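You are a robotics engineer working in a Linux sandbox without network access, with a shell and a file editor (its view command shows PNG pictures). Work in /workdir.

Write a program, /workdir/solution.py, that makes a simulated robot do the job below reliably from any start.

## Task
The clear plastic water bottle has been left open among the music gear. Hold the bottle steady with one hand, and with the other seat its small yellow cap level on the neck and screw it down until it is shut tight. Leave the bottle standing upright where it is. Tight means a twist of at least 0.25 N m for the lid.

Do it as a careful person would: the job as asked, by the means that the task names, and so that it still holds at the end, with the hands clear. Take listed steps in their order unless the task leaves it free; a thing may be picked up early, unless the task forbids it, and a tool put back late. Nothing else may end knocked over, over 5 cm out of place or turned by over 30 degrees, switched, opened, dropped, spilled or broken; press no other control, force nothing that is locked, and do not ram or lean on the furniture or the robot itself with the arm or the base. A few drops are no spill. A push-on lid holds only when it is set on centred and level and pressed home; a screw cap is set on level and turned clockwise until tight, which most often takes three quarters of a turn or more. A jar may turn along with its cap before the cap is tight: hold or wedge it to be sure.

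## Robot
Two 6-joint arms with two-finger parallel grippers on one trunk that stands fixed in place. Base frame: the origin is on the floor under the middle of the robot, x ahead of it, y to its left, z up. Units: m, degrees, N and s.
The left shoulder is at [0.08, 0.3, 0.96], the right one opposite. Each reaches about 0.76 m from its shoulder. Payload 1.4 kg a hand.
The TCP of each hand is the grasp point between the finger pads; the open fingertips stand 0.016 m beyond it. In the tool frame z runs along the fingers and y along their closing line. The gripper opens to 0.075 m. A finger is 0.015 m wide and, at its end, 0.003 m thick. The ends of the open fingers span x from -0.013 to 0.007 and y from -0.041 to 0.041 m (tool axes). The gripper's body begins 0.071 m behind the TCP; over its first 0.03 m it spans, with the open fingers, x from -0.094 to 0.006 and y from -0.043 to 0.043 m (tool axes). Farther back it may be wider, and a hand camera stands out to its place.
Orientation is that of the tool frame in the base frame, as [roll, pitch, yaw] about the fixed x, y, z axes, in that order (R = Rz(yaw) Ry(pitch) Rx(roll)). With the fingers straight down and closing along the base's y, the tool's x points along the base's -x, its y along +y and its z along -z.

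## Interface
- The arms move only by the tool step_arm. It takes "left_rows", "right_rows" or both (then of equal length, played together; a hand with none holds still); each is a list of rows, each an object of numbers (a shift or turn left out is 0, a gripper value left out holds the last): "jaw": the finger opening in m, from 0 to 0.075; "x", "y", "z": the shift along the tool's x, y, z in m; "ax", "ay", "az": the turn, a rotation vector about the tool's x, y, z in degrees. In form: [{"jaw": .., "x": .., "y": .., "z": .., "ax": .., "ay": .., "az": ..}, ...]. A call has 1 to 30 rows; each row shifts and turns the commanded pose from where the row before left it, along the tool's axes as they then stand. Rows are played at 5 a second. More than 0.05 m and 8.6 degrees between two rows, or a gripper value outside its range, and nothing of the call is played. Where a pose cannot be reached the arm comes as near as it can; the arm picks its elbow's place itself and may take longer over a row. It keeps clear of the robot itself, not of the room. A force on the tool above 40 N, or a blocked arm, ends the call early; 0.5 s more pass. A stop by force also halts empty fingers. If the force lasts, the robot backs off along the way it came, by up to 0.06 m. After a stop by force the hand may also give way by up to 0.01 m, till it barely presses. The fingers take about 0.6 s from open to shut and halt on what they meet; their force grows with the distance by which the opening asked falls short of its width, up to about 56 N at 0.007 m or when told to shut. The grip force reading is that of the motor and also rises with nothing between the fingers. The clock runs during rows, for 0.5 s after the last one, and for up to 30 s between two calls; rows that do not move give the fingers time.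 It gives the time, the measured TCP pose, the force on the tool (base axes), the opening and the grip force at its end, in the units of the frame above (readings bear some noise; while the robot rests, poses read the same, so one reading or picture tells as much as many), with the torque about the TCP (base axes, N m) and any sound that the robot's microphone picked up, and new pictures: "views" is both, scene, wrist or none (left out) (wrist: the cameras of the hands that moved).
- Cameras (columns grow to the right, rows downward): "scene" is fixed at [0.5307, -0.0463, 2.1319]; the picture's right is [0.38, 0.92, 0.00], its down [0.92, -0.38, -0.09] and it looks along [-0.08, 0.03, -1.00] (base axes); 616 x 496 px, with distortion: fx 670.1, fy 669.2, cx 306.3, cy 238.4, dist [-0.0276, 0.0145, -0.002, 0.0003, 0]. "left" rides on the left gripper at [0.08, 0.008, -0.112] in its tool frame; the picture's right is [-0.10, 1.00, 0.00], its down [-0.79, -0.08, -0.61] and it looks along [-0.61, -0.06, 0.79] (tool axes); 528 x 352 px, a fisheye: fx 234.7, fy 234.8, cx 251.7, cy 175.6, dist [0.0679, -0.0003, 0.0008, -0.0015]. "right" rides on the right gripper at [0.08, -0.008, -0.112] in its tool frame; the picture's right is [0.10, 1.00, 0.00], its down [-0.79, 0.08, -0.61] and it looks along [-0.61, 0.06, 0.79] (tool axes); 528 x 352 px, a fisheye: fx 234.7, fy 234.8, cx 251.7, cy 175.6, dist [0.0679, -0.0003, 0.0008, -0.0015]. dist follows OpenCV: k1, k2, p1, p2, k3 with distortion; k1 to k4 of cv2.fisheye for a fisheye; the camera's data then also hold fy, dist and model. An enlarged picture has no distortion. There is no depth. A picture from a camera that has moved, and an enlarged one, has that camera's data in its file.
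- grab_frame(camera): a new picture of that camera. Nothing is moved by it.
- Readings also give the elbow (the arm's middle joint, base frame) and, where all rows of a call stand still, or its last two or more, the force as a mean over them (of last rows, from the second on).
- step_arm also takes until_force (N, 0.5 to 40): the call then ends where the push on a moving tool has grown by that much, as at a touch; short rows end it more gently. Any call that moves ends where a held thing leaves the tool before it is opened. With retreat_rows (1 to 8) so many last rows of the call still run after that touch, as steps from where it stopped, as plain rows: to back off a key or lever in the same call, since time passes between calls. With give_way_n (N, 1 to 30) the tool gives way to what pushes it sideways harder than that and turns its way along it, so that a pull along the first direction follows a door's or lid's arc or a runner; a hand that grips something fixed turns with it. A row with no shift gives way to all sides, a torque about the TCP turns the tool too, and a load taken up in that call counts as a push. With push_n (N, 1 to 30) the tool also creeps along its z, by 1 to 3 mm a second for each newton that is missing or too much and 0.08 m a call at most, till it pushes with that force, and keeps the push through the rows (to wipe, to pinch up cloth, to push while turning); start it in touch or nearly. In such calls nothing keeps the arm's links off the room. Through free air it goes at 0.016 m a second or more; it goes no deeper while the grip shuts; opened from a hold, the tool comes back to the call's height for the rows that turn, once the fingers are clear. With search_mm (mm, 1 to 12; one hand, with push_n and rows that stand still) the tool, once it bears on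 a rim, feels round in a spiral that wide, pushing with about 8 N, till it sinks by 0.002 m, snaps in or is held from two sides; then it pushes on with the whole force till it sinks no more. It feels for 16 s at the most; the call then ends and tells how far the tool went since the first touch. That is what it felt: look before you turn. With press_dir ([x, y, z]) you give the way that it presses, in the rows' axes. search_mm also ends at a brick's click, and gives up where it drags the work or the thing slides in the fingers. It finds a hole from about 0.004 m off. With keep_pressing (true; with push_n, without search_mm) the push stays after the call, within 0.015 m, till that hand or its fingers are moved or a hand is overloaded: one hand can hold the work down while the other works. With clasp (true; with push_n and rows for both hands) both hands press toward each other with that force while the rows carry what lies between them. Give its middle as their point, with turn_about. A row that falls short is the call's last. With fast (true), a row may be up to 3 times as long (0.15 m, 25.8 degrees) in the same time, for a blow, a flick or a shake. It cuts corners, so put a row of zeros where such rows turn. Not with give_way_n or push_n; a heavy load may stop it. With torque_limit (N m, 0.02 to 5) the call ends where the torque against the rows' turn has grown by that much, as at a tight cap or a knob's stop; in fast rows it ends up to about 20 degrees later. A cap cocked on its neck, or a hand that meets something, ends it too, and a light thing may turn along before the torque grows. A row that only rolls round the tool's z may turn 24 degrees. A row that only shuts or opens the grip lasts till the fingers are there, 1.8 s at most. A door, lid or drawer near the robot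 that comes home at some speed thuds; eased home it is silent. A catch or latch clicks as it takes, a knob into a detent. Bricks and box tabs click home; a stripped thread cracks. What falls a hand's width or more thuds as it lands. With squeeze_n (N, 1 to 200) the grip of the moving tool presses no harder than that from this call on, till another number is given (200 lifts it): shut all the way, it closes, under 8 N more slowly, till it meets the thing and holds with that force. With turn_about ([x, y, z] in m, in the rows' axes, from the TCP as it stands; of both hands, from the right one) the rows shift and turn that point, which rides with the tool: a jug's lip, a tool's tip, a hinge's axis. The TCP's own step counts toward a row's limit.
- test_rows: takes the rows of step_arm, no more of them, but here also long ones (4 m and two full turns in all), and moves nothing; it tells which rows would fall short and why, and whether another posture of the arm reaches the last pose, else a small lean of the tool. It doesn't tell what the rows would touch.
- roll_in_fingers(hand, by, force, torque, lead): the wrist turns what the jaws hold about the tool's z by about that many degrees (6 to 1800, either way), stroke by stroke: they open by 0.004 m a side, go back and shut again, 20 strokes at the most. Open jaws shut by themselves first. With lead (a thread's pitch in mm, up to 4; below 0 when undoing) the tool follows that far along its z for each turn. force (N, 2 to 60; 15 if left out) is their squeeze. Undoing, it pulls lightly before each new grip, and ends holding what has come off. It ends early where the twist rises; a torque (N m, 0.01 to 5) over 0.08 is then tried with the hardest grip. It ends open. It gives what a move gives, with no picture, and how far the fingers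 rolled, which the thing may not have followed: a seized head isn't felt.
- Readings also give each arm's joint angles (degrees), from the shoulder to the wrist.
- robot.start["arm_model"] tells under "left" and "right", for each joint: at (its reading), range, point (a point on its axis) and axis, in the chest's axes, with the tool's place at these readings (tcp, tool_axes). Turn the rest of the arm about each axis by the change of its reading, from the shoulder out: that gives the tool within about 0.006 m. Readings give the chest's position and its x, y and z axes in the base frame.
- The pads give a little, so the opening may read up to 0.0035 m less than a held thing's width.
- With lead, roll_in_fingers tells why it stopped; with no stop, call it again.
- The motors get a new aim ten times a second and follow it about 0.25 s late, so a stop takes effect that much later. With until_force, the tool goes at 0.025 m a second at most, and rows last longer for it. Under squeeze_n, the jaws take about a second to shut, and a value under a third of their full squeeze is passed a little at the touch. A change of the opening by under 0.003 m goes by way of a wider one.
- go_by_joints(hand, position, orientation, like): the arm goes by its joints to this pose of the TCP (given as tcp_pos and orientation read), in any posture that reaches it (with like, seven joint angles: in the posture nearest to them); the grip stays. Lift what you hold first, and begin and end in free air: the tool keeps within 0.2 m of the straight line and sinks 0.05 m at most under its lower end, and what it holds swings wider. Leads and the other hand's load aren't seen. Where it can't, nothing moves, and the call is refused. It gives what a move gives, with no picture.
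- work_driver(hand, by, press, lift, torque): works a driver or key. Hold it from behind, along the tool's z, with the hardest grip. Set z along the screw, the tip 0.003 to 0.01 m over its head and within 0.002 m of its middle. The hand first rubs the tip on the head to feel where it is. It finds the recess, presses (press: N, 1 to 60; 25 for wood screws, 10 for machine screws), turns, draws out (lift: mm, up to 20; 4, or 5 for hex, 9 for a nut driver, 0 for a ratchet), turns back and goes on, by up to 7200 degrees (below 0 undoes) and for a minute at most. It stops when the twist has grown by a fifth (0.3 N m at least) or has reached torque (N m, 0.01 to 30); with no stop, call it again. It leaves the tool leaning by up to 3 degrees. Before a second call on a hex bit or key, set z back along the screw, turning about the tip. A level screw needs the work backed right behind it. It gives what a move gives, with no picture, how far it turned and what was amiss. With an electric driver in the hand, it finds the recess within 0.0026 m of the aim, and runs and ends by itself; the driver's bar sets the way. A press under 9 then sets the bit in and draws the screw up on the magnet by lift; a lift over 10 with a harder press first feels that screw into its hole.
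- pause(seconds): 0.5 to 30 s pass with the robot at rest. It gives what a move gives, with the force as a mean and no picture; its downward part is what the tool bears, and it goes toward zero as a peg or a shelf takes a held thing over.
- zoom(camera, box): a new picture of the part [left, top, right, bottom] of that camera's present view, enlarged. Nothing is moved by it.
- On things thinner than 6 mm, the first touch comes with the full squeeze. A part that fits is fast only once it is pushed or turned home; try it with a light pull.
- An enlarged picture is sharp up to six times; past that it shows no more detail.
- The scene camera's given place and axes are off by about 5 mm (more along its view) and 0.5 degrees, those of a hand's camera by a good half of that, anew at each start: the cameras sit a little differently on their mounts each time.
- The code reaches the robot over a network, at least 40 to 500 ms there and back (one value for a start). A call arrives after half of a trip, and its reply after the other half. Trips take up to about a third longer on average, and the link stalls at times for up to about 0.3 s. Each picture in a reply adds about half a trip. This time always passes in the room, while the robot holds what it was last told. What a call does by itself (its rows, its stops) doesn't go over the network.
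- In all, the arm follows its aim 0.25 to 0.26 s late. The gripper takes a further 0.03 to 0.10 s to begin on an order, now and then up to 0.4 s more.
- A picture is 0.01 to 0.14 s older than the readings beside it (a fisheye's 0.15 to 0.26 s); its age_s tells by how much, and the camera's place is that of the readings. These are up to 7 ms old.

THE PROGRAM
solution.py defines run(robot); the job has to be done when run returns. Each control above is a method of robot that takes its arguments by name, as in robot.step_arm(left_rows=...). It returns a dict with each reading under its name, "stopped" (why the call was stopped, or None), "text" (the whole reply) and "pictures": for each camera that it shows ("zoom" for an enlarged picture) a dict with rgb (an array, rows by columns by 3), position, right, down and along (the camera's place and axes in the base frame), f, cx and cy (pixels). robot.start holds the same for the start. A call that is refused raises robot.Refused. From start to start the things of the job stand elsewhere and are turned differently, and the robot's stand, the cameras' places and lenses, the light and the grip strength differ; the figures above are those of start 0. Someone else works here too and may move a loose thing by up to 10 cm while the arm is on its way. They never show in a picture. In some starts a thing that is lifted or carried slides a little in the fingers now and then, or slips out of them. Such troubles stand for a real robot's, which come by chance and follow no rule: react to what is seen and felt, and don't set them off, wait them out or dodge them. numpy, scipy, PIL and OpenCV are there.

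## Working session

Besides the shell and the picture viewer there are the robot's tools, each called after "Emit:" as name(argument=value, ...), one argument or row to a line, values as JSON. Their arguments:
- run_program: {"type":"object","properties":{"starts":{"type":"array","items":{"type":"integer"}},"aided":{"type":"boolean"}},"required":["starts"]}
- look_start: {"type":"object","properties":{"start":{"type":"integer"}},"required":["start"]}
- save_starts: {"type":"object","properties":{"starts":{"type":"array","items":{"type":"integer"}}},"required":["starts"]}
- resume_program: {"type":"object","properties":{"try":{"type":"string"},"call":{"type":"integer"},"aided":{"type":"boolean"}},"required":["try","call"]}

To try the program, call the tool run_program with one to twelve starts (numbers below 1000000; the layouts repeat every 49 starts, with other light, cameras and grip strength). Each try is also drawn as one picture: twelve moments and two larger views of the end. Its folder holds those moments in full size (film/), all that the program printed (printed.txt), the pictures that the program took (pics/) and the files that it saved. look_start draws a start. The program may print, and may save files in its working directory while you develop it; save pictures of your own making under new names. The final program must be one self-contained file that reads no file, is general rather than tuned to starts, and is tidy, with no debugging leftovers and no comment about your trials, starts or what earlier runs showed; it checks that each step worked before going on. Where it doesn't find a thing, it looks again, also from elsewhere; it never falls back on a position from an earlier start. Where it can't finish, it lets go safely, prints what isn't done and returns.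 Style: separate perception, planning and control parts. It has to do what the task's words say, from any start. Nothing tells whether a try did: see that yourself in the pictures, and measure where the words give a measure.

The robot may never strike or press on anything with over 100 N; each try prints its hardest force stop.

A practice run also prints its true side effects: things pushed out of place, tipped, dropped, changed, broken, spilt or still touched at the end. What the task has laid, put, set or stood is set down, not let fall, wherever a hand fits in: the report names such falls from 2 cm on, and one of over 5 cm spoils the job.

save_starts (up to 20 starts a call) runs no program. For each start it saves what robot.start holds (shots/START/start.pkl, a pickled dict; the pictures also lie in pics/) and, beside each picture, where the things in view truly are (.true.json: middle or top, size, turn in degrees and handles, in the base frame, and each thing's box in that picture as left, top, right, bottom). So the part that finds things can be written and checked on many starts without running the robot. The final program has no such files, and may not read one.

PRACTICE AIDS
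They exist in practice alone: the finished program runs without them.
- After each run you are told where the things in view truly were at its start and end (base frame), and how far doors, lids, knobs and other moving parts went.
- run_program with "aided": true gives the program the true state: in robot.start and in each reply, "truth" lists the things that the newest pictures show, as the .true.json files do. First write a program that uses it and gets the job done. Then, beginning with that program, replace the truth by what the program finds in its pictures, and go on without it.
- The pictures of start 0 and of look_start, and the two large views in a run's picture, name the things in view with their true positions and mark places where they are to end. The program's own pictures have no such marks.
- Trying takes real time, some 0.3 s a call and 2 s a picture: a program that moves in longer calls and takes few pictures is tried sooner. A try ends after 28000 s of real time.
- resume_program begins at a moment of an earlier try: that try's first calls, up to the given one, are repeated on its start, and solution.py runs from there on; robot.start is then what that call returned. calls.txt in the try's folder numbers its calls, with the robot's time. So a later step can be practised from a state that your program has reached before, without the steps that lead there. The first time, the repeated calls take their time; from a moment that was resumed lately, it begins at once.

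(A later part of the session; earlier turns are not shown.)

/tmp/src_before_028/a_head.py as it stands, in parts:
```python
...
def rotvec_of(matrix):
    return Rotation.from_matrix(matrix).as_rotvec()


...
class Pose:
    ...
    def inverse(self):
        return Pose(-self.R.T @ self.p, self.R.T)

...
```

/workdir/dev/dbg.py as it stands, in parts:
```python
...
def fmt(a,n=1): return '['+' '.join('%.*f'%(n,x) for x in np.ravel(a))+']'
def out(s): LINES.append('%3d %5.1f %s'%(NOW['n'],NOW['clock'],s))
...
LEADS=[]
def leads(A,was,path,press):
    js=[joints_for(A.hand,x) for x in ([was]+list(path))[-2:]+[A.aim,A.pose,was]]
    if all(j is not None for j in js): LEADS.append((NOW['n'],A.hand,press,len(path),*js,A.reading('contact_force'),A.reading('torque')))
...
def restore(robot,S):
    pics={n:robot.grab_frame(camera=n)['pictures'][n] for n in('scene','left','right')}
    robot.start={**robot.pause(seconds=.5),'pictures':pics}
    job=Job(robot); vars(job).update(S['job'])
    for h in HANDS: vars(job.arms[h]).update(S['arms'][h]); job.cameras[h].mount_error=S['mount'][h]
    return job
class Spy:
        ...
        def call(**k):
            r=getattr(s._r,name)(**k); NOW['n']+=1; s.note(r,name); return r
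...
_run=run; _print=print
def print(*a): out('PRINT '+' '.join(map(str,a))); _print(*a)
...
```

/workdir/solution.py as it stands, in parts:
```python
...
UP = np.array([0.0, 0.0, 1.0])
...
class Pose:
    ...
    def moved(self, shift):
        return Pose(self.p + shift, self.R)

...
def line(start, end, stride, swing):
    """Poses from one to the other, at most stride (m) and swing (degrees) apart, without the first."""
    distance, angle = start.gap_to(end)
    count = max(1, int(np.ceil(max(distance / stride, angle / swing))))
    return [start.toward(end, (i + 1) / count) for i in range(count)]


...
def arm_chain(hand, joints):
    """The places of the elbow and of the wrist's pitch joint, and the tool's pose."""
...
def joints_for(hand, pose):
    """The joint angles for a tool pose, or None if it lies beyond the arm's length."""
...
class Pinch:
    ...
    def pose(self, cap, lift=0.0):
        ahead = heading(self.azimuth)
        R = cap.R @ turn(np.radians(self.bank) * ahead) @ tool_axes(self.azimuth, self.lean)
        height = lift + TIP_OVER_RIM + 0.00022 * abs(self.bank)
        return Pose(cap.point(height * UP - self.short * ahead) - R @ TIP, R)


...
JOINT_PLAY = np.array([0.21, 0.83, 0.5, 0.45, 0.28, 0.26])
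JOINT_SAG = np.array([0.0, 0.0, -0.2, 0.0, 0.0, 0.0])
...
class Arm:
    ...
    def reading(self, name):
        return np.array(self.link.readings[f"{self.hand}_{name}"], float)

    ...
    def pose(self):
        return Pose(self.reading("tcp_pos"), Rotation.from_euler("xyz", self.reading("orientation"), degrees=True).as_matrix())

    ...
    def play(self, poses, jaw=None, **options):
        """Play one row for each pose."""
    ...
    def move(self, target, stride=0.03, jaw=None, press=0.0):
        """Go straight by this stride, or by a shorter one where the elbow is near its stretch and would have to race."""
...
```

```bash
cd /workdir && grep -n 'line up\|seated\| neck \|PRINT\|stroke' runs/028_start24/trace.txt | cut -c1-170 | head -120
```

```text
70: 89 116.4 stroke 70.000 az 70 lean 54 slack 27
74: 94 121.5 neck [-2.8 -12.6 260.9] [-3.2 -1.7] h [11.6 -1.2 11.8] | w[590 -136 857] y-29 t0 l[589 -149 1016] y29 t3
75: 94 121.5 stroke 65.000 az 69 lean 54 slack 21
76: 96 126.5 line up   r p[593.1 -134.4 991.8] e[0.3 0.7 -5.6] miss[0.1 -1.1 -0.4] 0.5 F[1 1 -0] T[-0.03 -0.01 0.03] g30.4 el32
80: 99 127.7 neck [1.2 -0.3 224.6] [1.2 0.3] h [11.7 -1.2 11.3] | w[590 -136 857] y-29 t0 l[592 -136 980] y27 t2
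81:101 131.7 line up   r p[591.7 -134.3 984.2] e[0.4 0.3 -8.5] miss[0.0 0.1 -0.5] 0.0 F[8 0 2] T[-0.05 0.03 0.01] g30.4 el39
85:104 132.8 neck [0.5 -0.1 216.9] [0.1 -0.4] h [11.7 -1.7 11.3] | w[590 -136 857] y-29 t0 l[591 -136 973] y27 t1
86:105 135.5 seated    r p[592.6 -132.7 981.0] e[1.1 0.4 -2.5]  F[9 -0 3] T[-0.02 0.13 -0.01] g30.4 el40
90:108 136.7 neck [1.9 -0.1 213.7] [-0.3 -0.8] h [12.0 -1.3 11.2] | w[590 -136 856] y-29 t0 l[592 -136 969] y27 t0
91:109 139.2 seated    r p[593.1 -131.7 981.2] e[1.9 -0.4 4.0]  F[8 0 4] T[-0.01 0.13 0.06] g30.4 el42
95:112 140.3 neck [3.2 0.8 214.0] [-1.5 -0.9] h [11.9 -1.6 11.6] | w[590 -136 856] y-29 t0 l[593 -135 970] y27 t1
99:116 143.8 neck [2.9 2.8 222.3] [-1.6 -0.2] h [11.6 -1.3 11.2] | w[590 -136 857] y-29 t0 l[593 -134 978] y27 t1
100:116 143.8 stroke 65.000 az 69 lean 54 slack 24
101:117 146.5 line up   r p[591.6 -133.6 992.5] e[-0.4 0.6 2.5] miss[0.8 -0.6 -1.4] 0.3 F[-10 0 -4] T[-0.01 -0.08 -0.04] g30.4 el34
105:120 147.6 neck [0.2 2.4 226.3] [-0.1 0.2] h [11.6 -1.5 11.3] | w[590 -136 857] y-29 t0 l[591 -134 982] y28 t1
106:124 152.9 line up   r p[592.7 -134.0 986.0] e[-0.5 -0.0 -7.1] miss[0.5 0.8 2.1] 0.3 F[-3 1 -2] T[-0.01 -0.06 0.04] g30.4 el36
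110:127 154.1 neck [1.8 -0.8 218.9] [-0.1 -0.3] h [11.8 -1.2 11.2] | w[590 -136 857] y-29 t0 l[592 -137 975] y28 t0
111:129 156.8 line up   r p[591.4 -132.6 982.7] e[0.9 1.3 -8.5] miss[-0.2 -0.9 -1.9] 0.2 F[9 1 1] T[0.01 0.02 0.01] g30.4 el37
115:132 157.9 neck [0.1 1.8 215.4] [0.4 0.2] h [11.6 -1.6 11.4] | w[590 -136 857] y-29 t0 l[591 -134 971] y28 t1
116:133 161.1 seated    r p[593.2 -133.5 981.2] e[0.7 1.2 -3.0]  F[6 0 2] T[-0.05 0.05 -0.04] g30.4 el39
120:136 162.2 neck [2.0 1.9 213.8] [-0.7 -0.4] h [12.2 -1.5 11.3] | w[590 -136 856] y-29 t0 l[592 -134 970] y28 t0
121:137 164.7 seated    r p[593.6 -132.5 979.7] e[1.4 3.2 16.8]  F[-1 -1 3] T[-0.06 0.14 -0.03] g30.4 el40
125:140 165.9 neck [2.8 2.2 214.0] [-1.3 -0.7] h [11.6 -1.2 11.3] | w[590 -136 856] y-29 t0 l[593 -134 970] y28 t1
129:144 169.3 neck [3.7 2.1 221.0] [-1.6 -0.6] h [11.6 -1.3 11.5] | w[590 -136 857] y-29 t0 l[594 -134 977] y28 t1
130:144 169.3 stroke 65.000 az 69 lean 54 slack 23
131:145 171.6 line up   r p[591.9 -132.7 992.4] e[-0.2 0.9 3.7] miss[0.6 0.8 -0.9] 0.2 F[-8 -0 -3] T[0.03 -0.09 0.05] g30.4 el34
135:148 172.8 neck [0.7 1.9 225.8] [-0.1 -0.1] h [11.8 -1.4 11.6] | w[590 -136 857] y-29 t0 l[591 -135 982] y28 t1
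136:150 176.1 line up   r p[591.8 -136.6 983.4] e[0.1 1.2 -9.5] miss[0.9 -0.4 -0.8] 0.3 F[7 1 1] T[-0.07 0.05 -0.03] g30.4 el37
140:153 177.3 neck [0.1 -0.8 215.8] [0.1 0.1] h [11.9 -1.3 11.5] | w[590 -136 856] y-29 t0 l[591 -137 972] y28 t1
141:154 180.2 seated    r p[593.6 -136.2 980.6] e[1.8 2.4 -3.9]  F[9 0 3] T[-0.01 0.09 -0.04] g30.4 el39
145:157 181.3 neck [2.1 -0.8 213.9] [-0.7 -0.9] h [11.8 -1.3 11.0] | w[590 -136 856] y-29 t0 l[593 -137 970] y28 t0
146:158 184.1 seated    r p[592.7 -133.8 980.3] e[3.3 2.0 8.1]  F[6 0 4] T[0.00 0.11 -0.04] g30.4 el40
150:161 185.2 neck [2.3 -0.3 214.0] [-1.3 -0.5] h [11.6 -1.5 11.3] | w[590 -136 856] y-29 t0 l[593 -137 970] y28 t1
154:165 188.7 neck [2.4 -0.5 218.6] [-1.3 -0.5] h [11.9 -1.2 11.5] | w[590 -137 856] y-29 t0 l[593 -137 974] y28 t1
155:165 188.7 stroke 65.000 az 69 lean 54 slack 23
156:166 191.2 line up   r p[591.5 -132.2 993.3] e[0.6 -1.1 4.2] miss[0.9 0.4 -0.4] 0.3 F[-7 -1 -2] T[0.05 -0.11 0.05] g30.4 el32
160:169 192.3 neck [0.4 1.4 226.6] [0.1 0.5] h [11.7 -1.3 11.8] | w[590 -137 856] y-29 t0 l[591 -135 982] y28 t1
161:172 196.8 line up   r p[592.7 -131.4 984.0] e[2.0 -1.2 -8.0] miss[0.4 -0.2 -0.2] 0.2 F[1 -0 -2] T[-0.01 -0.03 -0.04] g30.4 el36
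165:175 197.9 neck [1.2 2.6 217.2] [-0.2 -1.1] h [11.8 -1.5 11.1] | w[590 -137 856] y-29 t0 l[592 -133 973] y28 t1
166:176 200.4 seated    r p[595.0 -130.3 980.4] e[1.7 -0.6 6.7]  F[3 -1 3] T[0.04 0.18 -0.01] g30.4 el37
170:179 201.6 neck [4.3 1.9 214.1] [-0.8 -0.8] h [11.6 -1.3 11.1] | w[590 -137 856] y-29 t0 l[595 -134 970] y28 t1
171:180 204.3 seated    r p[596.0 -128.8 980.1] e[4.4 -0.5 15.4]  F[2 -1 4] T[0.06 0.18 0.00] g30.4 el37
175:183 205.4 neck [5.6 3.8 214.1] [-1.4 -0.5] h [11.6 -1.3 11.8] | w[590 -137 856] y-29 t0 l[596 -132 970] y28 t1
179:187 208.9 neck [6.2 4.4 220.6] [-1.4 -0.4] h [11.6 -1.1 11.6] | w[590 -137 856] y-29 t0 l[597 -132 976] y28 t1
180:187 208.9 stroke 65.000 az 69 lean 54 slack 23
181:189 212.1 line up   r p[591.2 -131.6 994.6] e[0.9 0.6 -7.6] miss[0.2 0.9 1.0] 0.1 F[8 -0 1] T[0.04 0.04 0.04] g30.4 el33
185:192 213.2 neck [-0.5 3.6 227.0] [0.1 0.2] h [11.6 -1.2 11.5] | w[590 -137 856] y-29 t0 l[590 -134 983] y28 t1
186:194 216.6 line up   r p[591.5 -138.8 984.6] e[0.4 0.7 -8.8] miss[0.7 -0.6 -0.5] 0.2 F[7 0 2] T[-0.02 0.08 -0.04] g30.4 el37
190:197 217.7 neck [-0.2 -2.8 217.4] [0.0 -0.4] h [11.7 -1.4 11.3] | w[590 -137 856] y-29 t0 l[591 -139 973] y28 t1
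191:198 220.6 seated    r p[592.5 -137.6 981.0] e[1.2 0.7 -2.4]  F[6 0 2] T[-0.01 0.08 0.01] g30.4 el39
195:201 221.8 neck [1.3 -3.4 214.0] [-1.0 -0.9] h [11.9 -1.4 10.9] | w[590 -137 856] y-29 t0 l[592 -140 970] y28 t1
196:202 224.5 seated    r p[592.3 -135.3 979.7] e[4.3 0.7 19.6]  F[4 -0 6] T[-0.03 0.15 -0.04] g30.4 el40
200:205 225.7 neck [1.9 -2.9 214.1] [-1.5 -1.1] h [11.8 -1.8 11.0] | w[590 -137 856] y-29 t0 l[593 -139 970] y28 t1
204:209 229.1 neck [1.8 -2.0 221.9] [-1.4 -0.4] h [11.7 -1.2 11.0] | w[590 -137 856] y-29 t0 l[593 -138 977] y28 t1
205:209 229.1 stroke 65.000 az 69 lean 54 slack 22
206:210 231.4 line up   r p[592.4 -132.4 991.9] e[0.6 -1.4 3.4] miss[0.9 0.1 -1.2] 0.4 F[-8 -1 -3] T[0.02 -0.06 0.00] g30.4 el32
210:213 232.6 neck [1.4 1.5 225.4] [0.3 0.5] h [11.7 -1.4 11.3] | w[590 -137 856] y-29 t0 l[592 -136 981] y28 t1
211:216 237.2 line up   r p[591.3 -134.0 983.9] e[1.1 -1.8 -9.2] miss[0.3 0.1 -0.1] 0.1 F[7 0 1] T[0.00 0.06 -0.03] g30.4 el37
215:219 238.4 neck [-0.5 0.6 216.5] [0.1 -0.2] h [11.8 -1.3 11.2] | w[590 -137 856] y-29 t0 l[590 -136 972] y28 t1
216:220 240.9 seated    r p[593.0 -134.8 981.0] e[0.4 0.4 -2.8]  F[7 1 3] T[-0.01 0.13 -0.01] g30.4 el38
220:223 242.1 neck [1.7 0.5 213.8] [-0.6 -0.1] h [11.5 -1.4 11.6] | w[590 -137 856] y-29 t0 l[592 -136 970] y28 t1
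221:224 244.6 seated    r p[594.5 -135.2 980.7] e[1.7 2.0 4.4]  F[4 0 2] T[-0.01 0.07 -0.02] g30.4 el40
225:227 245.7 neck [3.0 1.0 214.0] [-1.5 -0.6] h [11.7 -1.3 11.2] | w[590 -137 856] y-29 t0 l[593 -136 970] y28 t1
229:231 249.2 neck [3.6 -0.2 223.1] [-1.8 -0.4] h [11.7 -1.4 11.2] | w[590 -137 856] y-29 t0 l[595 -136 979] y28 t1
230:231 249.2 PRINT Setback: the cap does not take the thread.
274:304 354.2 stroke 70.000 az 70 lean 54 slack 24
278:309 359.4 neck [-12.5 -16.5 258.2] [-2.2 -1.7] h [13.6 -1.4 11.8] | w[591 -137 856] y-28 t0 l[580 -153 1014] y22 t2
279:309 359.4 stroke 65.000 az 69 lean 54 slack 21
280:310 363.3 line up   r p[595.3 -133.2 993.5] e[-1.0 -1.5 4.6] miss[1.5 0.3 -0.5] 0.2 F[-7 -1 -3] T[0.05 -0.01 0.07] g30.4 el30
284:313 364.5 neck [3.3 -0.3 225.3] [0.6 0.3] h [13.8 -1.4 11.6] | w[591 -137 857] y-28 t0 l[594 -137 981] y20 t2
285:314 367.6 line up   r p[592.5 -133.3 985.0] e[1.1 -2.1 -7.6] miss[0.5 -0.2 -0.6] 0.7 F[8 -0 2] T[-0.02 0.02 -0.03] g30.4 el35
289:317 368.8 neck [0.2 0.1 216.1] [0.8 -0.4] h [13.5 -1.2 11.6] | w[591 -137 857] y-28 t0 l[591 -136 972] y20 t2
290:318 372.3 seated    r p[594.1 -132.8 982.6] e[1.6 -0.7 -2.6]  F[7 -0 3] T[0.06 0.10 -0.01] g30.4 el37
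294:321 373.4 neck [2.3 -0.0 213.6] [-0.4 0.1] h [13.7 -1.0 11.6] | w[591 -137 856] y-28 t0 l[593 -137 969] y20 t0
295:322 376.4 seated    r p[594.7 -132.9 982.2] e[2.9 -0.9 2.6]  F[7 -0 2] T[-0.10 0.10 -0.02] g30.4 el39
299:325 377.5 neck [3.4 0.8 213.6] [-0.9 0.2] h [13.6 -1.7 11.7] | w[591 -137 856] y-28 t0 l[594 -136 970] y20 t0
303:329 381.0 neck [2.9 1.4 227.0] [-1.3 0.1] h [13.6 -1.2 11.7] | w[591 -137 856] y-28 t0 l[594 -136 983] y20 t0
304:329 381.0 stroke 65.000 az 69 lean 55 slack 23
305:330 382.9 line up   r p[593.7 -134.3 995.1] e[1.0 0.4 3.3] miss[1.9 -0.7 -0.5] 0.1 F[-5 -0 -1] T[-0.06 -0.08 -0.03] g30.4 el32
309:333 384.1 neck [1.0 1.6 226.6] [-0.1 0.0] h [13.7 -1.3 11.6] | w[591 -137 857] y-28 t0 l[592 -136 983] y20 t1
310:335 387.4 line up   r p[593.5 -134.2 987.0] e[1.1 -1.2 -7.6] miss[0.1 0.6 0.9] 0.2 F[1 1 -1] T[-0.01 -0.01 -0.02] g30.4 el35
314:338 388.6 neck [1.3 0.4 218.1] [0.1 -0.2] h [13.8 -1.3 11.5] | w[591 -137 857] y-28 t0 l[592 -137 974] y20 t1
315:340 391.4 line up   r p[593.5 -133.2 986.8] e[1.3 -1.8 -7.1] miss[0.8 -0.0 0.2] 0.1 F[-7 0 -3] T[0.00 -0.12 0.01] g30.4 el35
319:343 392.6 neck [1.7 0.6 217.9] [-0.0 0.4] h [13.7 -1.2 11.8] | w[591 -137 857] y-28 t0 l[593 -137 974] y20 t1
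320:350 400.9 line up   r p[592.6 -132.0 987.5] e[1.5 -2.0 -8.0] miss[0.3 0.4 0.9] 0.2 F[1 -0 -1] T[-0.06 0.00 -0.02] g30.4 el37
324:353 402.0 neck [0.6 1.4 218.5] [-0.2 -0.4] h [13.6 -1.2 11.4] | w[591 -137 856] y-28 t0 l[592 -136 974] y20 t1
325:354 404.7 seated    r p[594.7 -132.0 983.6] e[1.5 -1.2 0.7]  F[4 -1 2] T[0.06 0.08 -0.05] g30.4 el38
329:357 405.9 neck [2.7 0.8 214.8] [-0.7 -0.2] h [13.6 -1.2 11.6] | w[591 -137 856] y-28 t0 l[594 -136 971] y20 t0
330:358 408.6 seated    r p[595.6 -131.7 982.1] e[2.7 -1.5 6.6]  F[-4 -1 -0] T[-0.01 -0.08 0.03] g30.4 el39
334:361 409.7 neck [4.2 1.4 213.7] [-1.1 0.5] h [13.5 -1.3 11.6] | w[591 -137 856] y-28 t0 l[595 -136 970] y20 t1
338:365 413.4 neck [4.3 2.3 223.2] [-0.9 0.2] h [14.0 -1.7 11.5] | w[591 -137 856] y-28 t0 l[596 -135 979] y20 t0
339:365 413.4 stroke 65.000 az 69 lean 55 slack 23
340:366 415.3 line up   r p[591.6 -133.9 995.6] e[1.0 0.4 -8.9] miss[-0.3 -1.0 0.2] 0.3 F[-0 1 -2] T[-0.03 -0.06 0.01] g30.4 el33
344:369 416.4 neck [-1.5 2.6 226.7] [0.3 0.1] h [13.6 -1.2 11.6] | w[591 -137 856] y-28 t0 l[590 -135 983] y20 t1
345:371 419.8 line up   r p[592.9 -137.4 988.8] e[1.2 -1.1 -7.9] miss[0.2 0.8 2.1] 0.3 F[7 0 1] T[-0.04 0.04 0.00] g30.4 el35
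349:374 421.0 neck [0.3 -2.6 219.6] [0.4 0.0] h [13.8 -1.1 11.5] | w[591 -137 856] y-28 t0 l[592 -140 976] y20 t1
350:379 427.3 line up   r p[592.9 -136.1 987.3] e[1.8 -2.2 -7.6] miss[0.9 0.2 0.7] 0.1 F[3 -0 0] T[-0.03 -0.04 -0.03] g30.4 el36
354:382 428.5 neck [0.9 -2.2 218.6] [-0.0 -0.2] h [13.5 -1.2 12.1] | w[591 -138 856] y-28 t0 l[592 -140 975] y20 t1
355:391 438.9 line up   r p[592.6 -135.1 987.8] e[1.6 -0.8 -6.8] miss[1.1 0.2 1.3] 0.4 F[4 0 -0] T[0.02 0.00 0.03] g30.4 el36
359:394 440.1 neck [0.7 -1.4 219.0] [-0.4 -0.0] h [13.7 -1.4 11.4] | w[591 -138 856] y-28 t0 l[592 -139 975] y21 t0
360:399 446.0 line up   r p[592.0 -134.6 987.8] e[1.8 -1.6 -3.7] miss[0.5 0.5 1.4] 0.3 F[5 0 1] T[0.01 0.01 0.00] g30.4 el36
364:402 447.2 neck [0.0 -0.9 219.0] [-0.3 -0.2] h [13.7 -1.2 11.4] | w[591 -138 856] y-28 t0 l[591 -139 975] y20 t1
365:403 450.1 seated    r p[593.4 -135.7 982.5] e[1.0 -0.2 -2.7]  F[5 -0 1] T[0.01 0.03 -0.01] g30.4 el37
369:406 451.2 neck [1.1 -1.3 213.6] [-0.5 -0.2] h [14.0 -1.1 11.3] | w[591 -138 856] y-28 t0 l[592 -139 969] y21 t0
370:407 453.8 seated    r p[593.4 -134.8 982.1] e[1.1 -0.2 3.4]  F[7 0 3] T[-0.03 0.13 -0.03] g30.4 el39
374:410 454.9 neck [1.7 -1.3 213.8] [-1.2 -0.4] h [13.6 -1.3 11.6] | w[591 -138 856] y-28 t0 l[593 -139 970] y21 t0
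378:414 458.4 neck [2.0 -1.4 223.5] [-1.1 0.0] h [13.7 -1.1 11.8] | w[591 -138 856] y-28 t0 l[594 -139 979] y21 t0
379:414 458.4 stroke 65.000 az 69 lean 55 slack 22
380:417 462.6 line up   r p[592.1 -133.0 994.7] e[0.1 -1.7 -3.0] miss[-0.3 0.1 -0.4] 0.2 F[-12 -1 -6] T[0.11 -0.06 0.00] g30.4 el33
385:421 464.9 neck [-0.0 0.7 228.0] [0.1 0.3] h [13.5 -1.3 11.9] | w[591 -138 856] y-28 t0 l[592 -137 984] y20 t1
386:422 467.2 line up   r p[592.9 -131.6 985.9] e[0.3 -2.9 -7.2] miss[-0.5 -0.3 -0.3] 0.5 F[8 0 2] T[-0.04 0.07 0.02] g30.4 el35
390:425 468.4 neck [0.6 1.9 216.8] [0.7 -0.3] h [13.5 -1.4 11.8] | w[591 -138 856] y-28 t0 l[592 -136 973] y20 t2
391:426 471.7 seated    r p[594.6 -131.5 982.8] e[1.4 -2.0 -2.6]  F[7 1 2] T[0.01 0.07 0.03] g30.4 el37
395:429 472.9 neck [2.5 1.8 213.8] [-0.1 -0.2] h [13.8 -1.6 11.5] | w[591 -138 856] y-28 t0 l[594 -135 970] y20 t1
396:430 475.8 seated    r p[595.3 -130.8 982.6] e[2.1 -1.6 3.7]  F[7 1 3] T[-0.04 0.10 -0.01] g30.4 el40
400:433 477.0 neck [3.9 2.4 213.6] [-1.1 0.2] h [13.8 -1.3 11.5] | w[591 -138 856] y-28 t0 l[595 -135 970] y20 t1
404:437 480.4 neck [3.5 2.7 223.0] [-1.2 -0.0] h [13.8 -1.2 11.8] | w[591 -138 856] y-28 t0 l[595 -135 979] y20 t0
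405:437 480.4 stroke 65.000 az 69 lean 55 slack 23
406:438 482.6 line up   r p[592.6 -134.0 993.9] e[-0.8 0.6 2.3] miss[0.5 -0.6 -1.6] 0.2 F[-7 1 -2] T[0.01 -0.01 -0.03] g30.4 el33
410:441 483.8 neck [-0.4 2.9 225.6] [0.2 0.2] h [13.6 -1.2 11.6] | w[591 -138 856] y-28 t0 l[591 -135 982] y20 t1
```

```bash
cd /workdir && cat > dev/resume.sh <<'EOF'
#!/bin/bash
# resume.sh RUN CALL extra.py : extra defines experiment(job)
cd /workdir; cat src/[a-f]*.py dev/dbg.py dev/$3 > solution.py
python3 -c "
import pickle; print('STATE=%s'%pickle.load(open('runs/$1/snaps.pkl','rb'))[$2])
print('def _run(robot):\n    try: experiment(restore(robot,STATE))\n    except Trouble as t: out(\"TROUBLE %s\"%t)')" >> solution.py; python3 -m py_compile solution.py
EOF
cat > dev/x2.py <<'EOF'
def experiment(job):
    A=job.capper
    A.move(A.pose.moved(.03*UP),.004)
    q0=joints_for(A.hand,A.pose)
    def go(q,n=1):
        A.play(line(A.aim,arm_chain(A.hand,q)[2],.03,8)+[arm_chain(A.hand,q)[2]]*(n-1))
    def show(tag):
        out('%s aim %s q %s F%s T%s'%(tag,fmt((joints_for(A.hand,A.aim)-q0)/JOINT_PLAY,2),fmt((joints_for(A.hand,A.pose)-q0)/JOINT_PLAY,2),fmt(A.reading('contact_force')),fmt(A.reading('torque'),2)))
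        LEADS.append((NOW['n'],A.hand,0,1,q0,q0,joints_for(A.hand,A.aim),joints_for(A.hand,A.pose),q0,A.reading('contact_force'),A.reading('torque')))
    out('q0 '+fmt(q0)+' read '+fmt(A.reading('joint angles')))
    sg=np.array([1,1,-1,1,1,1])
    for s in [*np.arange(0,2.3,.2),*np.arange(2,-2.3,-.2),*np.arange(-2,.1,.4)]:
        go(q0+JOINT_SAG+s*sg*JOINT_PLAY); show('s%.1f'%s)
    for base in (np.zeros(6),np.array([1,-1,1,1,-1,1])*.5,-np.array([1,-1,1,1,-1,1])*.3):
      for hold in (1,2):
        q=q0+JOINT_SAG+base*JOINT_PLAY
        rows=[]
        for k,a in enumerate(np.linspace(1.6,.7,10)):
            rows+=[arm_chain(A.hand,q+(-1)**k*a*sg*JOINT_PLAY)[2]]*hold
        A.play(rows+[arm_chain(A.hand,q)[2]]*2); show('dither%d'%hold)
        A.link.call('pause',seconds=2); show('pause')
EOF
dev/resume.sh 030_start24 115 x2.py
```

```text
(no output)
```

Emit:
resume_program(
  try="030_start24",
  call=115,
  aided=true,
)

```text
start 24: the program ran to its end; ended at 225 s after 57 calls; force stops 0; side effects: water is still touched; water/cap is still touched; picture: runs/032_start24/film.png
truly, at the start (base frame, m): water bottle middle [0.59, -0.136, 0.856], turned -29.0 degrees; tape record key middle [0.479, 0.306, 0.793], slid to -0.0 (shut 0.0, open 0.002); tape play key middle [0.501, 0.284, 0.793], slid to -0.0 (shut 0.0, open 0.002); tape rewind key middle [0.524, 0.261, 0.793], slid to -0.0 (shut 0.0, open 0.002); cassette middle [0.389, 0.403, 0.756], turned -37.0 degrees; tape stop key middle [0.547, 0.238, 0.793], slid to -0.0 (shut 0.0, open 0.002); tape recorder lid middle [0.57, 0.33, 0.807], turned to -0.0 degrees (shut 0.0, open 100.0); cassette middle [0.456, 0.47, 0.756], turned -46.0 degrees; tape recorder middle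 [0.587, 0.346, 0.778], turned -45.0 degrees; sponge middle [0.265, 0.506, 0.766]; cassette middle [0.523, 0.537, 0.756], turned -55.0 degrees; rechargeable battery middle [0.304, 0.575, 0.757], turned -5.0 degrees; marker pen middle [0.696, 0.265, 0.759], turned 40.0 degrees; velvet record brush middle [0.665, 0.127, 0.763], turned -35.0 degrees; rechargeable battery middle [0.324, 0.621, 0.757], turned -35.0 degrees; lid middle [0.651, -0.085, 0.756], turned -45.0 degrees
truly, at the end (base frame, m): water bottle middle [0.59, -0.136, 0.856], turned -29.0 degrees; lid middle [0.589, -0.134, 1.0], turned 32.0 degrees; speed switch middle [0.853, -0.059, 0.806], slid to 0.0 (shut 0.0, open 0.03); velvet record brush middle [0.665, 0.127, 0.763], turned -35.0 degrees; record player start key middle [0.923, -0.117, 0.802], slid to -0.0 (shut 0.0, open 0.002); record player volume knob middle [0.949, -0.143, 0.808], turned to -140.0 degrees (shut -140.0, open 140.0); platter middle [0.904, 0.055, 0.807], turned to -0.0 degrees (shut 0.0, open 360.0); record player middle [0.926, 0.021, 0.804], turned -45.0 degrees; tape stop key middle [0.547, 0.238, 0.793], slid to -0.0 (shut 0.0, open 0.002); tape rewind key middle [0.524, 0.261, 0.793], slid to -0.0 (shut 0.0, open 0.002); marker pen middle [0.696, 0.265, 0.759], turned 40.0 degrees; tape play key middle [0.501, 0.284, 0.793], slid to -0.0 (shut 0.0, open 0.002); tonearm middle [1.025, -0.036, 0.848], turned to 13.9 degrees (shut 14.0, open -2.0)
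truly, parts that move: tape record key slides from 0 (shut) to 2 (open) mm: -0 at the start, -0 to -0 on the way, -0 at the end; tape play key slides from 0 (shut) to 2 (open) mm: -0 at the start, -0 to -0 on the way, -0 at the end; tape rewind key slides from 0 (shut) to 2 (open) mm: -0 at the start, -0 to -0 on the way, -0 at the end; tape stop key slides from 0 (shut) to 2 (open) mm: -0 at the start, -0 to -0 on the way, -0 at the end; tape recorder lid turns from 0 (shut) to 100 (open) degrees: -0 at the start, -0 to -0 on the way, -0 at the end; speed switch slides from 0 (shut) to 30 (open) mm: 0 at the start, 0 to 0 on the way, 0 at the end; record player start key slides from 0 (shut) to 2 (open) mm: -0 at the start, -0 to -0 on the way, -0 at the end; record player volume knob turns from -140 (shut) to 140 (open) degrees: -140 at the start, -140 to -140 on the way, -140 at the end
calls 57 clock 224.8
```

```bash
cd /workdir && cat runs/032_start24/trace.txt | cut -c1-190; python3 - <<'EOF'
import pickle,glob,numpy as np,sys
src=''.join(l for f in sorted(glob.glob('src/[a-c]*.py')) for l in open(f) if not l.rstrip().endswith('#D')); exec(src)
L=pickle.load(open('runs/032_start24/leads.pkl','rb'))
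def jac(h,q):
    p0=arm_chain(h,q)[2]; J=[]
    for d in np.eye(6):
        p=arm_chain(h,q+d*np.degrees(1e-4))[2]; J.append(np.append(p.p-p0.p,rotvec_of(p.R@p0.R.T))/1e-4)
    return np.array(J).T
X=np.array([np.radians(l[6]-l[7]) for l in L]); Y=np.array([-jac(l[1],l[7]).T@np.append(l[9],l[10]) for l in L])
for j in range(6):
    k,c=np.polyfit(X[:,j],Y[:,j],1); print(j,'K %.1f c %.3f res %.3f'%(k,c,np.std(Y[:,j]-k*X[:,j]-c)))
np.set_printoptions(precision=3,suppress=True); print(jac('right',L[3][7]))
EOF
```

```text
  5 149.9 q0 [8.0 46.3 28.9 71.4 -45.0 -48.3] read [8.0 46.5 0.0 42.3 57.9 45.0 -48.4]
  6 150.8 s0.0 aim [-0.00 -0.00 -0.40 -0.00 -0.00 0.00] q [-0.16 0.47 -0.49 0.54 0.11 -0.47] F[4.6 -0.3 2.2] T[-0.04 -0.03 0.04]
  7 151.7 s0.2 aim [0.20 0.20 -0.60 0.20 0.20 0.20] q [-0.11 0.26 0.56 -0.21 0.09 -0.25] F[7.5 0.1 2.6] T[0.02 0.01 -0.01]
  8 152.5 s0.4 aim [0.40 0.40 -0.80 0.40 0.40 0.40] q [-0.01 0.50 -0.13 0.26 -0.07 -0.61] F[4.8 0.8 1.3] T[-0.02 0.02 0.06]
  9 153.4 s0.6 aim [0.60 0.60 -1.00 0.60 0.60 0.60] q [0.16 0.20 0.84 -0.46 0.15 0.17] F[2.6 -0.1 1.9] T[-0.02 -0.02 0.01]
 10 154.2 s0.8 aim [0.80 0.80 -1.20 0.80 0.80 0.80] q [0.10 0.36 0.48 -0.14 -0.07 -0.34] F[3.4 -0.2 2.7] T[0.00 0.04 0.03]
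 11 155.1 s1.0 aim [1.00 1.00 -1.40 1.00 1.00 1.00] q [0.25 0.60 -1.47 1.98 0.48 -0.55] F[-7.1 -0.9 -3.6] T[0.02 -0.02 0.03]
 12 156.0 s1.2 aim [1.20 1.20 -1.60 1.20 1.20 1.20] q [0.34 0.52 -0.30 1.19 0.61 -0.05] F[-11.7 -1.0 -3.8] T[-0.05 -0.09 -0.02]
 13 156.8 s1.4 aim [1.40 1.40 -1.80 1.40 1.40 1.40] q [0.51 0.60 -0.67 1.33 0.72 -0.05] F[-6.7 -0.9 -2.3] T[-0.04 -0.05 0.03]
 14 157.7 s1.6 aim [1.60 1.60 -2.00 1.60 1.60 1.60] q [0.33 0.58 -0.48 1.04 0.38 0.03] F[-4.7 -0.1 -1.1] T[-0.03 -0.03 0.03]
 15 158.6 s1.8 aim [1.80 1.80 -2.20 1.80 1.80 1.80] q [0.39 0.82 -0.32 0.73 0.54 0.35] F[-6.6 -0.2 -1.2] T[-0.01 -0.01 0.04]
 16 159.4 s2.0 aim [2.00 2.00 -2.40 2.00 2.00 2.00] q [0.56 1.28 -1.21 1.08 0.33 0.40] F[6.6 -1.4 2.4] T[0.00 0.03 0.02]
 17 160.3 s2.2 aim [2.20 2.20 -2.60 2.20 2.20 2.20] q [1.06 1.87 -2.81 3.16 0.83 0.34] F[-8.5 -0.4 -3.7] T[0.04 -0.08 0.03]
 18 161.1 s2.0 aim [2.00 2.00 -2.40 2.00 2.00 2.00] q [1.07 1.83 -2.73 3.15 0.83 0.35] F[-7.6 -0.8 -2.2] T[0.01 -0.10 0.00]
 19 162.0 s1.8 aim [1.80 1.80 -2.20 1.80 1.80 1.80] q [0.84 2.05 -3.28 2.86 0.86 0.14] F[1.7 0.7 0.7] T[0.01 -0.01 0.03]
 20 162.9 s1.6 aim [1.60 1.60 -2.00 1.60 1.60 1.60] q [0.96 2.01 -3.20 2.80 0.90 0.25] F[0.7 -1.0 -0.2] T[0.01 0.01 0.03]
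 21 163.7 s1.4 aim [1.40 1.40 -1.80 1.40 1.40 1.40] q [0.80 1.90 -2.27 2.38 0.96 0.38] F[-1.0 0.0 -0.9] T[-0.02 -0.04 0.01]
 22 164.6 s1.2 aim [1.20 1.20 -1.60 1.20 1.20 1.20] q [1.03 1.89 -2.04 2.00 1.10 0.42] F[10.0 0.5 2.7] T[0.00 0.10 -0.01]
 23 165.4 s1.0 aim [1.00 1.00 -1.40 1.00 1.00 1.00] q [0.36 1.96 -2.06 2.30 0.69 0.30] F[-9.2 -0.9 -3.5] T[0.01 -0.04 -0.05]
 24 166.3 s0.8 aim [0.80 0.80 -1.20 0.80 0.80 0.80] q [0.59 1.55 -0.23 0.58 0.66 0.25] F[13.1 -0.5 3.5] T[-0.04 0.04 -0.03]
 25 167.2 s0.6 aim [0.60 0.60 -1.00 0.60 0.60 0.60] q [0.74 1.69 -0.55 1.11 0.70 0.03] F[-6.9 -0.1 -4.8] T[0.00 -0.08 0.00]
 26 168.1 s0.4 aim [0.40 0.40 -0.80 0.40 0.40 0.40] q [0.30 1.56 -0.42 0.71 0.73 0.43] F[2.8 1.2 -0.3] T[0.00 -0.01 -0.03]
 27 168.9 s0.2 aim [0.20 0.20 -0.60 0.20 0.20 0.20] q [0.42 1.53 -0.43 0.72 0.78 0.54] F[3.0 -0.6 -0.6] T[0.00 -0.03 0.02]
 28 169.8 s0.0 aim [-0.00 -0.00 -0.40 -0.00 -0.00 0.00] q [-0.06 0.54 1.13 -1.17 0.39 0.67] F[8.3 1.2 1.9] T[-0.06 0.02 -0.01]
 29 170.6 s-0.2 aim [-0.20 -0.20 -0.20 -0.20 -0.20 -0.20] q [0.18 0.02 2.29 -2.22 0.64 0.77] F[9.3 1.1 2.1] T[0.00 0.07 0.05]
 30 171.5 s-0.4 aim [-0.40 -0.40 0.00 -0.40 -0.40 -0.40] q [0.11 -0.16 2.68 -2.06 0.37 0.42] F[3.3 -0.2 -0.2] T[-0.04 -0.02 -0.01]
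 31 172.4 s-0.6 aim [-0.60 -0.60 0.20 -0.60 -0.60 -0.60] q [-0.23 -0.34 2.83 -2.32 0.29 0.31] F[8.9 0.5 0.9] T[-0.07 0.03 -0.04]
 32 173.2 s-0.8 aim [-0.80 -0.80 0.40 -0.80 -0.80 -0.80] q [-0.42 -0.37 2.51 -1.48 0.32 -0.76] F[-9.5 1.3 -5.3] T[-0.02 -0.05 -0.11]
 33 174.1 s-1.0 aim [-1.00 -1.00 0.60 -1.00 -1.00 -1.00] q [-0.15 -0.49 0.73 -0.39 0.41 -0.85] F[-3.7 0.2 -2.4] T[-0.08 -0.05 -0.03]
 34 174.9 s-1.2 aim [-1.20 -1.20 0.80 -1.20 -1.20 -1.20] q [-0.18 -1.24 3.99 -3.20 0.49 -0.81] F[12.0 1.3 3.5] T[-0.04 0.06 0.04]
 35 175.8 s-1.4 aim [-1.40 -1.40 1.00 -1.40 -1.40 -1.40] q [-0.30 -1.14 3.83 -2.93 0.20 -1.21] F[2.8 0.4 0.1] T[0.01 0.02 -0.02]
 36 176.7 s-1.6 aim [-1.60 -1.60 1.20 -1.60 -1.60 -1.60] q [-0.63 -1.17 2.33 -1.58 0.07 -1.13] F[-9.4 0.0 -4.5] T[-0.09 -0.07 0.00]
 37 177.5 s-1.8 aim [-1.80 -1.80 1.40 -1.80 -1.80 -1.80] q [-1.19 -1.23 2.54 -2.81 -0.83 -1.07] F[4.3 1.6 0.0] T[-0.02 -0.03 0.00]
 38 178.4 s-2.0 aim [-2.00 -2.00 1.60 -2.00 -2.00 -2.00] q [-1.08 -1.25 2.52 -2.79 -0.78 -0.96] F[5.9 -0.4 0.8] T[-0.07 -0.02 -0.02]
 39 179.3 s-2.2 aim [-2.20 -2.20 1.80 -2.20 -2.20 -2.20] q [-1.38 -1.55 3.44 -3.27 -0.91 -2.65] F[2.5 1.5 -0.6] T[-0.02 -0.05 -0.08]
 40 180.1 s-2.0 aim [-2.00 -2.00 1.60 -2.00 -2.00 -2.00] q [-1.24 -1.35 2.86 -2.50 -0.88 -2.78] F[-0.1 0.5 -1.5] T[-0.03 -0.08 0.01]
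 41 181.0 s-1.6 aim [-1.60 -1.60 1.20 -1.60 -1.60 -1.60] q [-1.15 -1.32 2.90 -2.61 -1.34 -2.70] F[2.9 -0.1 0.9] T[0.00 0.02 -0.02]
 42 181.8 s-1.2 aim [-1.20 -1.20 0.80 -1.20 -1.20 -1.20] q [-0.68 -1.34 2.32 -1.57 -1.18 -2.51] F[-4.6 -0.3 -2.7] T[0.00 -0.05 0.04]
 43 182.7 s-0.8 aim [-0.80 -0.80 0.40 -0.80 -0.80 -0.80] q [-0.25 -1.36 1.63 -1.23 -1.20 -2.14] F[7.7 -1.1 2.9] T[0.04 0.05 0.04]
 44 183.6 s-0.4 aim [-0.40 -0.40 0.00 -0.40 -0.40 -0.40] q [-0.42 -1.07 1.58 -1.03 -0.73 -0.18] F[-3.0 -1.0 -0.4] T[0.02 -0.01 0.00]
 45 184.4 s-0.0 aim [-0.00 -0.00 -0.40 -0.00 -0.00 -0.00] q [-0.18 -1.11 1.82 -0.82 -0.64 -0.36] F[-7.0 -0.3 -2.8] T[0.02 0.02 0.02]
 46 187.5 dither1 aim [0.00 -0.00 -0.40 0.00 0.00 0.00] q [0.34 -0.98 2.37 -0.98 0.65 0.35] F[-3.9 0.5 -1.3] T[0.01 0.02 -0.01]
 47 190.2 pause aim [0.00 -0.00 -0.40 0.00 0.00 0.00] q [0.29 -0.78 1.69 -0.39 0.43 -0.16] F[-5.6 0.3 -2.5] T[-0.02 0.00 -0.04]
 48 195.2 dither2 aim [0.00 -0.00 -0.40 0.00 0.00 0.00] q [-0.08 -0.43 3.55 -2.40 0.25 0.40] F[-0.3 -0.7 -0.6] T[-0.03 -0.01 -0.01]
 49 197.9 pause aim [0.00 -0.00 -0.40 0.00 0.00 0.00] q [-0.06 -0.47 3.58 -2.43 0.30 0.25] F[2.0 -0.1 1.0] T[-0.03 -0.01 -0.01]
 50 201.0 dither1 aim [0.50 -0.50 0.10 0.50 -0.50 0.50] q [1.07 -0.78 3.29 -1.16 -0.55 0.78] F[-5.3 -1.1 -2.9] T[0.07 -0.09 0.03]
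 51 203.7 pause aim [0.50 -0.50 0.10 0.50 -0.50 0.50] q [0.70 -0.91 3.61 -1.35 -0.46 0.72] F[-0.1 -0.6 -1.1] T[0.05 -0.01 0.03]
 52 208.7 dither2 aim [0.50 -0.50 0.10 0.50 -0.50 0.50] q [0.56 -0.75 3.13 -0.43 -0.68 -0.42] F[-4.1 -0.1 -2.1] T[-0.01 -0.04 0.01]
 53 211.4 pause aim [0.50 -0.50 0.10 0.50 -0.50 0.50] q [0.64 -0.93 3.60 -0.89 -0.41 -0.06] F[-3.2 -0.4 -2.3] T[-0.01 -0.03 0.02]
 54 214.4 dither1 aim [-0.30 0.30 -0.70 -0.30 0.30 -0.30] q [0.19 -0.09 -0.21 0.54 0.77 -1.02] F[-4.7 -0.4 -2.4] T[0.02 -0.04 0.00]
 55 217.1 pause aim [-0.30 0.30 -0.70 -0.30 0.30 -0.30] q [0.02 -0.05 -0.27 0.59 0.24 -1.37] F[-6.1 0.0 -2.2] T[-0.04 -0.04 -0.02]
 56 222.2 dither2 aim [-0.30 0.30 -0.70 -0.30 0.30 -0.30] q [-0.19 0.09 0.02 0.26 0.50 -0.88] F[-0.7 -0.3 -1.3] T[0.02 -0.01 -0.01]
 57 224.8 pause aim [-0.30 0.30 -0.70 -0.30 0.30 -0.30] q [0.03 0.09 0.02 0.16 0.59 -0.67] F[-2.0 -0.4 -1.1] T[0.00 -0.02 -0.02]
0 K -43.5 c -0.025 res 0.977
1 K -3.9 c -0.325 res 0.888
2 K -9.8 c -0.384 res 1.518
3 K 52.2 c -0.305 res 1.309
4 K 18.4 c -0.041 res 0.244
5 K -19.7 c 0.043 res 0.223
[[-0.17   0.047 -0.132 -0.194  0.07  -0.041]
 [ 0.53   0.007 -0.019 -0.027 -0.132  0.015]
 [ 0.    -0.529 -0.337 -0.092 -0.079 -0.001]
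 [ 0.    -0.139 -0.139 -0.139 -0.831  0.282]
 [ 0.     0.99   0.99   0.99  -0.117  0.754]
 [ 1.     0.     0.     0.    -0.544 -0.593]]
```

```bash
cd /workdir && cat > dev/x2.py <<'EOF'
def experiment(job):
    A=job.capper
    A.move(A.pose.moved(.03*UP),.004)
    q0=joints_for(A.hand,A.pose); p0=A.pose; r0=A.reading('joint angles')
    def show(tag):
        d=p0.inverse()
        out('%-6s aim%s p%s rot%s rd%s q%s F%s T%s'%(tag,fmt((A.aim.p-p0.p)*1e3),fmt((A.pose.p-p0.p)*1e3),fmt(np.degrees(rotvec_of(A.pose.R@p0.R.T))),fmt(np.delete(A.reading('joint angles')-r0,2),2),fmt(joints_for(A.hand,A.pose)-q0),fmt(A.reading('contact_force'),0),fmt(A.reading('torque'),2)))
    out(str(A.link.readings['right_tcp_pos'])+str(A.link.readings['right_orientation'])+str(A.link.readings['right_joint angles']))
    for k in range(4): A.link.call('pause',seconds=.5); show('pause')
    for k in range(6): A.play([A.aim]); show('zero')
    for k in range(24): A.play([A.aim.moved(-.001*UP)]); show('down')
    for k in range(3): A.link.call('pause',seconds=.5); show('pause')
    for k in range(12): A.play([A.aim.moved(np.array([-.0005,0,0]))]); show('-x')
    for k in range(12): A.play([A.aim.moved(np.array([.0005,0,0]))]); show('+x')
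    for k in range(12): A.play([A.aim.moved(np.array([0,.0005,0]))]); show('+y')
    for k in range(12): A.play([A.aim.moved(np.array([0,-.0005,0]))]); show('-y')
    out(A.link.readings['text'])
EOF
dev/resume.sh 030_start24 115 x2.py
```

```text
(no output)
```

Emit:
resume_program(
  try="030_start24",
  call=115,
)

```text
start 24: the program ran to its end; ended at 225 s after 90 calls; force stops 0; side effects: water is still touched; water/cap is still touched; picture: runs/033_start24/film.png
truly, at the start (base frame, m): water bottle middle [0.59, -0.136, 0.856], turned -29.0 degrees; tape record key middle [0.479, 0.306, 0.793], slid to -0.0 (shut 0.0, open 0.002); tape play key middle [0.501, 0.284, 0.793], slid to -0.0 (shut 0.0, open 0.002); tape rewind key middle [0.524, 0.261, 0.793], slid to -0.0 (shut 0.0, open 0.002); cassette middle [0.389, 0.403, 0.756], turned -37.0 degrees; tape stop key middle [0.547, 0.238, 0.793], slid to -0.0 (shut 0.0, open 0.002); tape recorder lid middle [0.57, 0.33, 0.807], turned to -0.0 degrees (shut 0.0, open 100.0); cassette middle [0.456, 0.47, 0.756], turned -46.0 degrees; tape recorder middle [0.587, 0.346, 0.778], turned -45.0 degrees; sponge middle [0.265, 0.506, 0.766]; cassette middle [0.523, 0.537, 0.756], turned -55.0 degrees; rechargeable battery middle [0.304, 0.575, 0.757], turned -5.0 degrees; marker pen middle [0.696, 0.265, 0.759], turned 40.0 degrees; velvet record brush middle [0.665, 0.127, 0.763], turned -35.0 degrees; rechargeable battery middle [0.324, 0.621, 0.757], turned -35.0 degrees; lid middle [0.651, -0.085, 0.756], turned -45.0 degrees
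truly, at the end (base frame, m): water bottle middle [0.59, -0.136, 0.856], turned -29.0 degrees; lid middle [0.588, -0.129, 0.976], turned 32.0 degrees; speed switch middle [0.853, -0.059, 0.806], slid to 0.0 (shut 0.0, open 0.03); velvet record brush middle [0.665, 0.127, 0.763], turned -35.0 degrees; record player start key middle [0.923, -0.117, 0.802], slid to -0.0 (shut 0.0, open 0.002); record player volume knob middle [0.949, -0.143, 0.808], turned to -140.0 degrees (shut -140.0, open 140.0); platter middle [0.904, 0.055, 0.807], turned to -0.0 degrees (shut 0.0, open 360.0); record player middle [0.926, 0.021, 0.804], turned -45.0 degrees; tape stop key middle [0.547, 0.238, 0.793], slid to -0.0 (shut 0.0, open 0.002); tape rewind key middle [0.524, 0.261, 0.793], slid to -0.0 (shut 0.0, open 0.002); marker pen middle [0.696, 0.265, 0.759], turned 40.0 degrees; tape play key middle [0.501, 0.284, 0.793], slid to -0.0 (shut 0.0, open 0.002); tonearm middle [1.025, -0.036, 0.848], turned to 13.9 degrees (shut 14.0, open -2.0)
truly, parts that move: tape record key slides from 0 (shut) to 2 (open) mm: -0 at the start, -0 to -0 on the way, -0 at the end; tape play key slides from 0 (shut) to 2 (open) mm: -0 at the start, -0 to -0 on the way, -0 at the end; tape rewind key slides from 0 (shut) to 2 (open) mm: -0 at the start, -0 to -0 on the way, -0 at the end; tape stop key slides from 0 (shut) to 2 (open) mm: -0 at the start, -0 to -0 on the way, -0 at the end; tape recorder lid turns from 0 (shut) to 100 (open) degrees: -0 at the start, -0 to -0 on the way, -0 at the end; speed switch slides from 0 (shut) to 30 (open) mm: 0 at the start, 0 to 0 on the way, 0 at the end; record player start key slides from 0 (shut) to 2 (open) mm: -0 at the start, -0 to -0 on the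 way, -0 at the end; record player volume knob turns from -140 (shut) to 140 (open) degrees: -140 at the start, -140 to -140 on the way, -140 at the end
calls 90 clock 225.4
```

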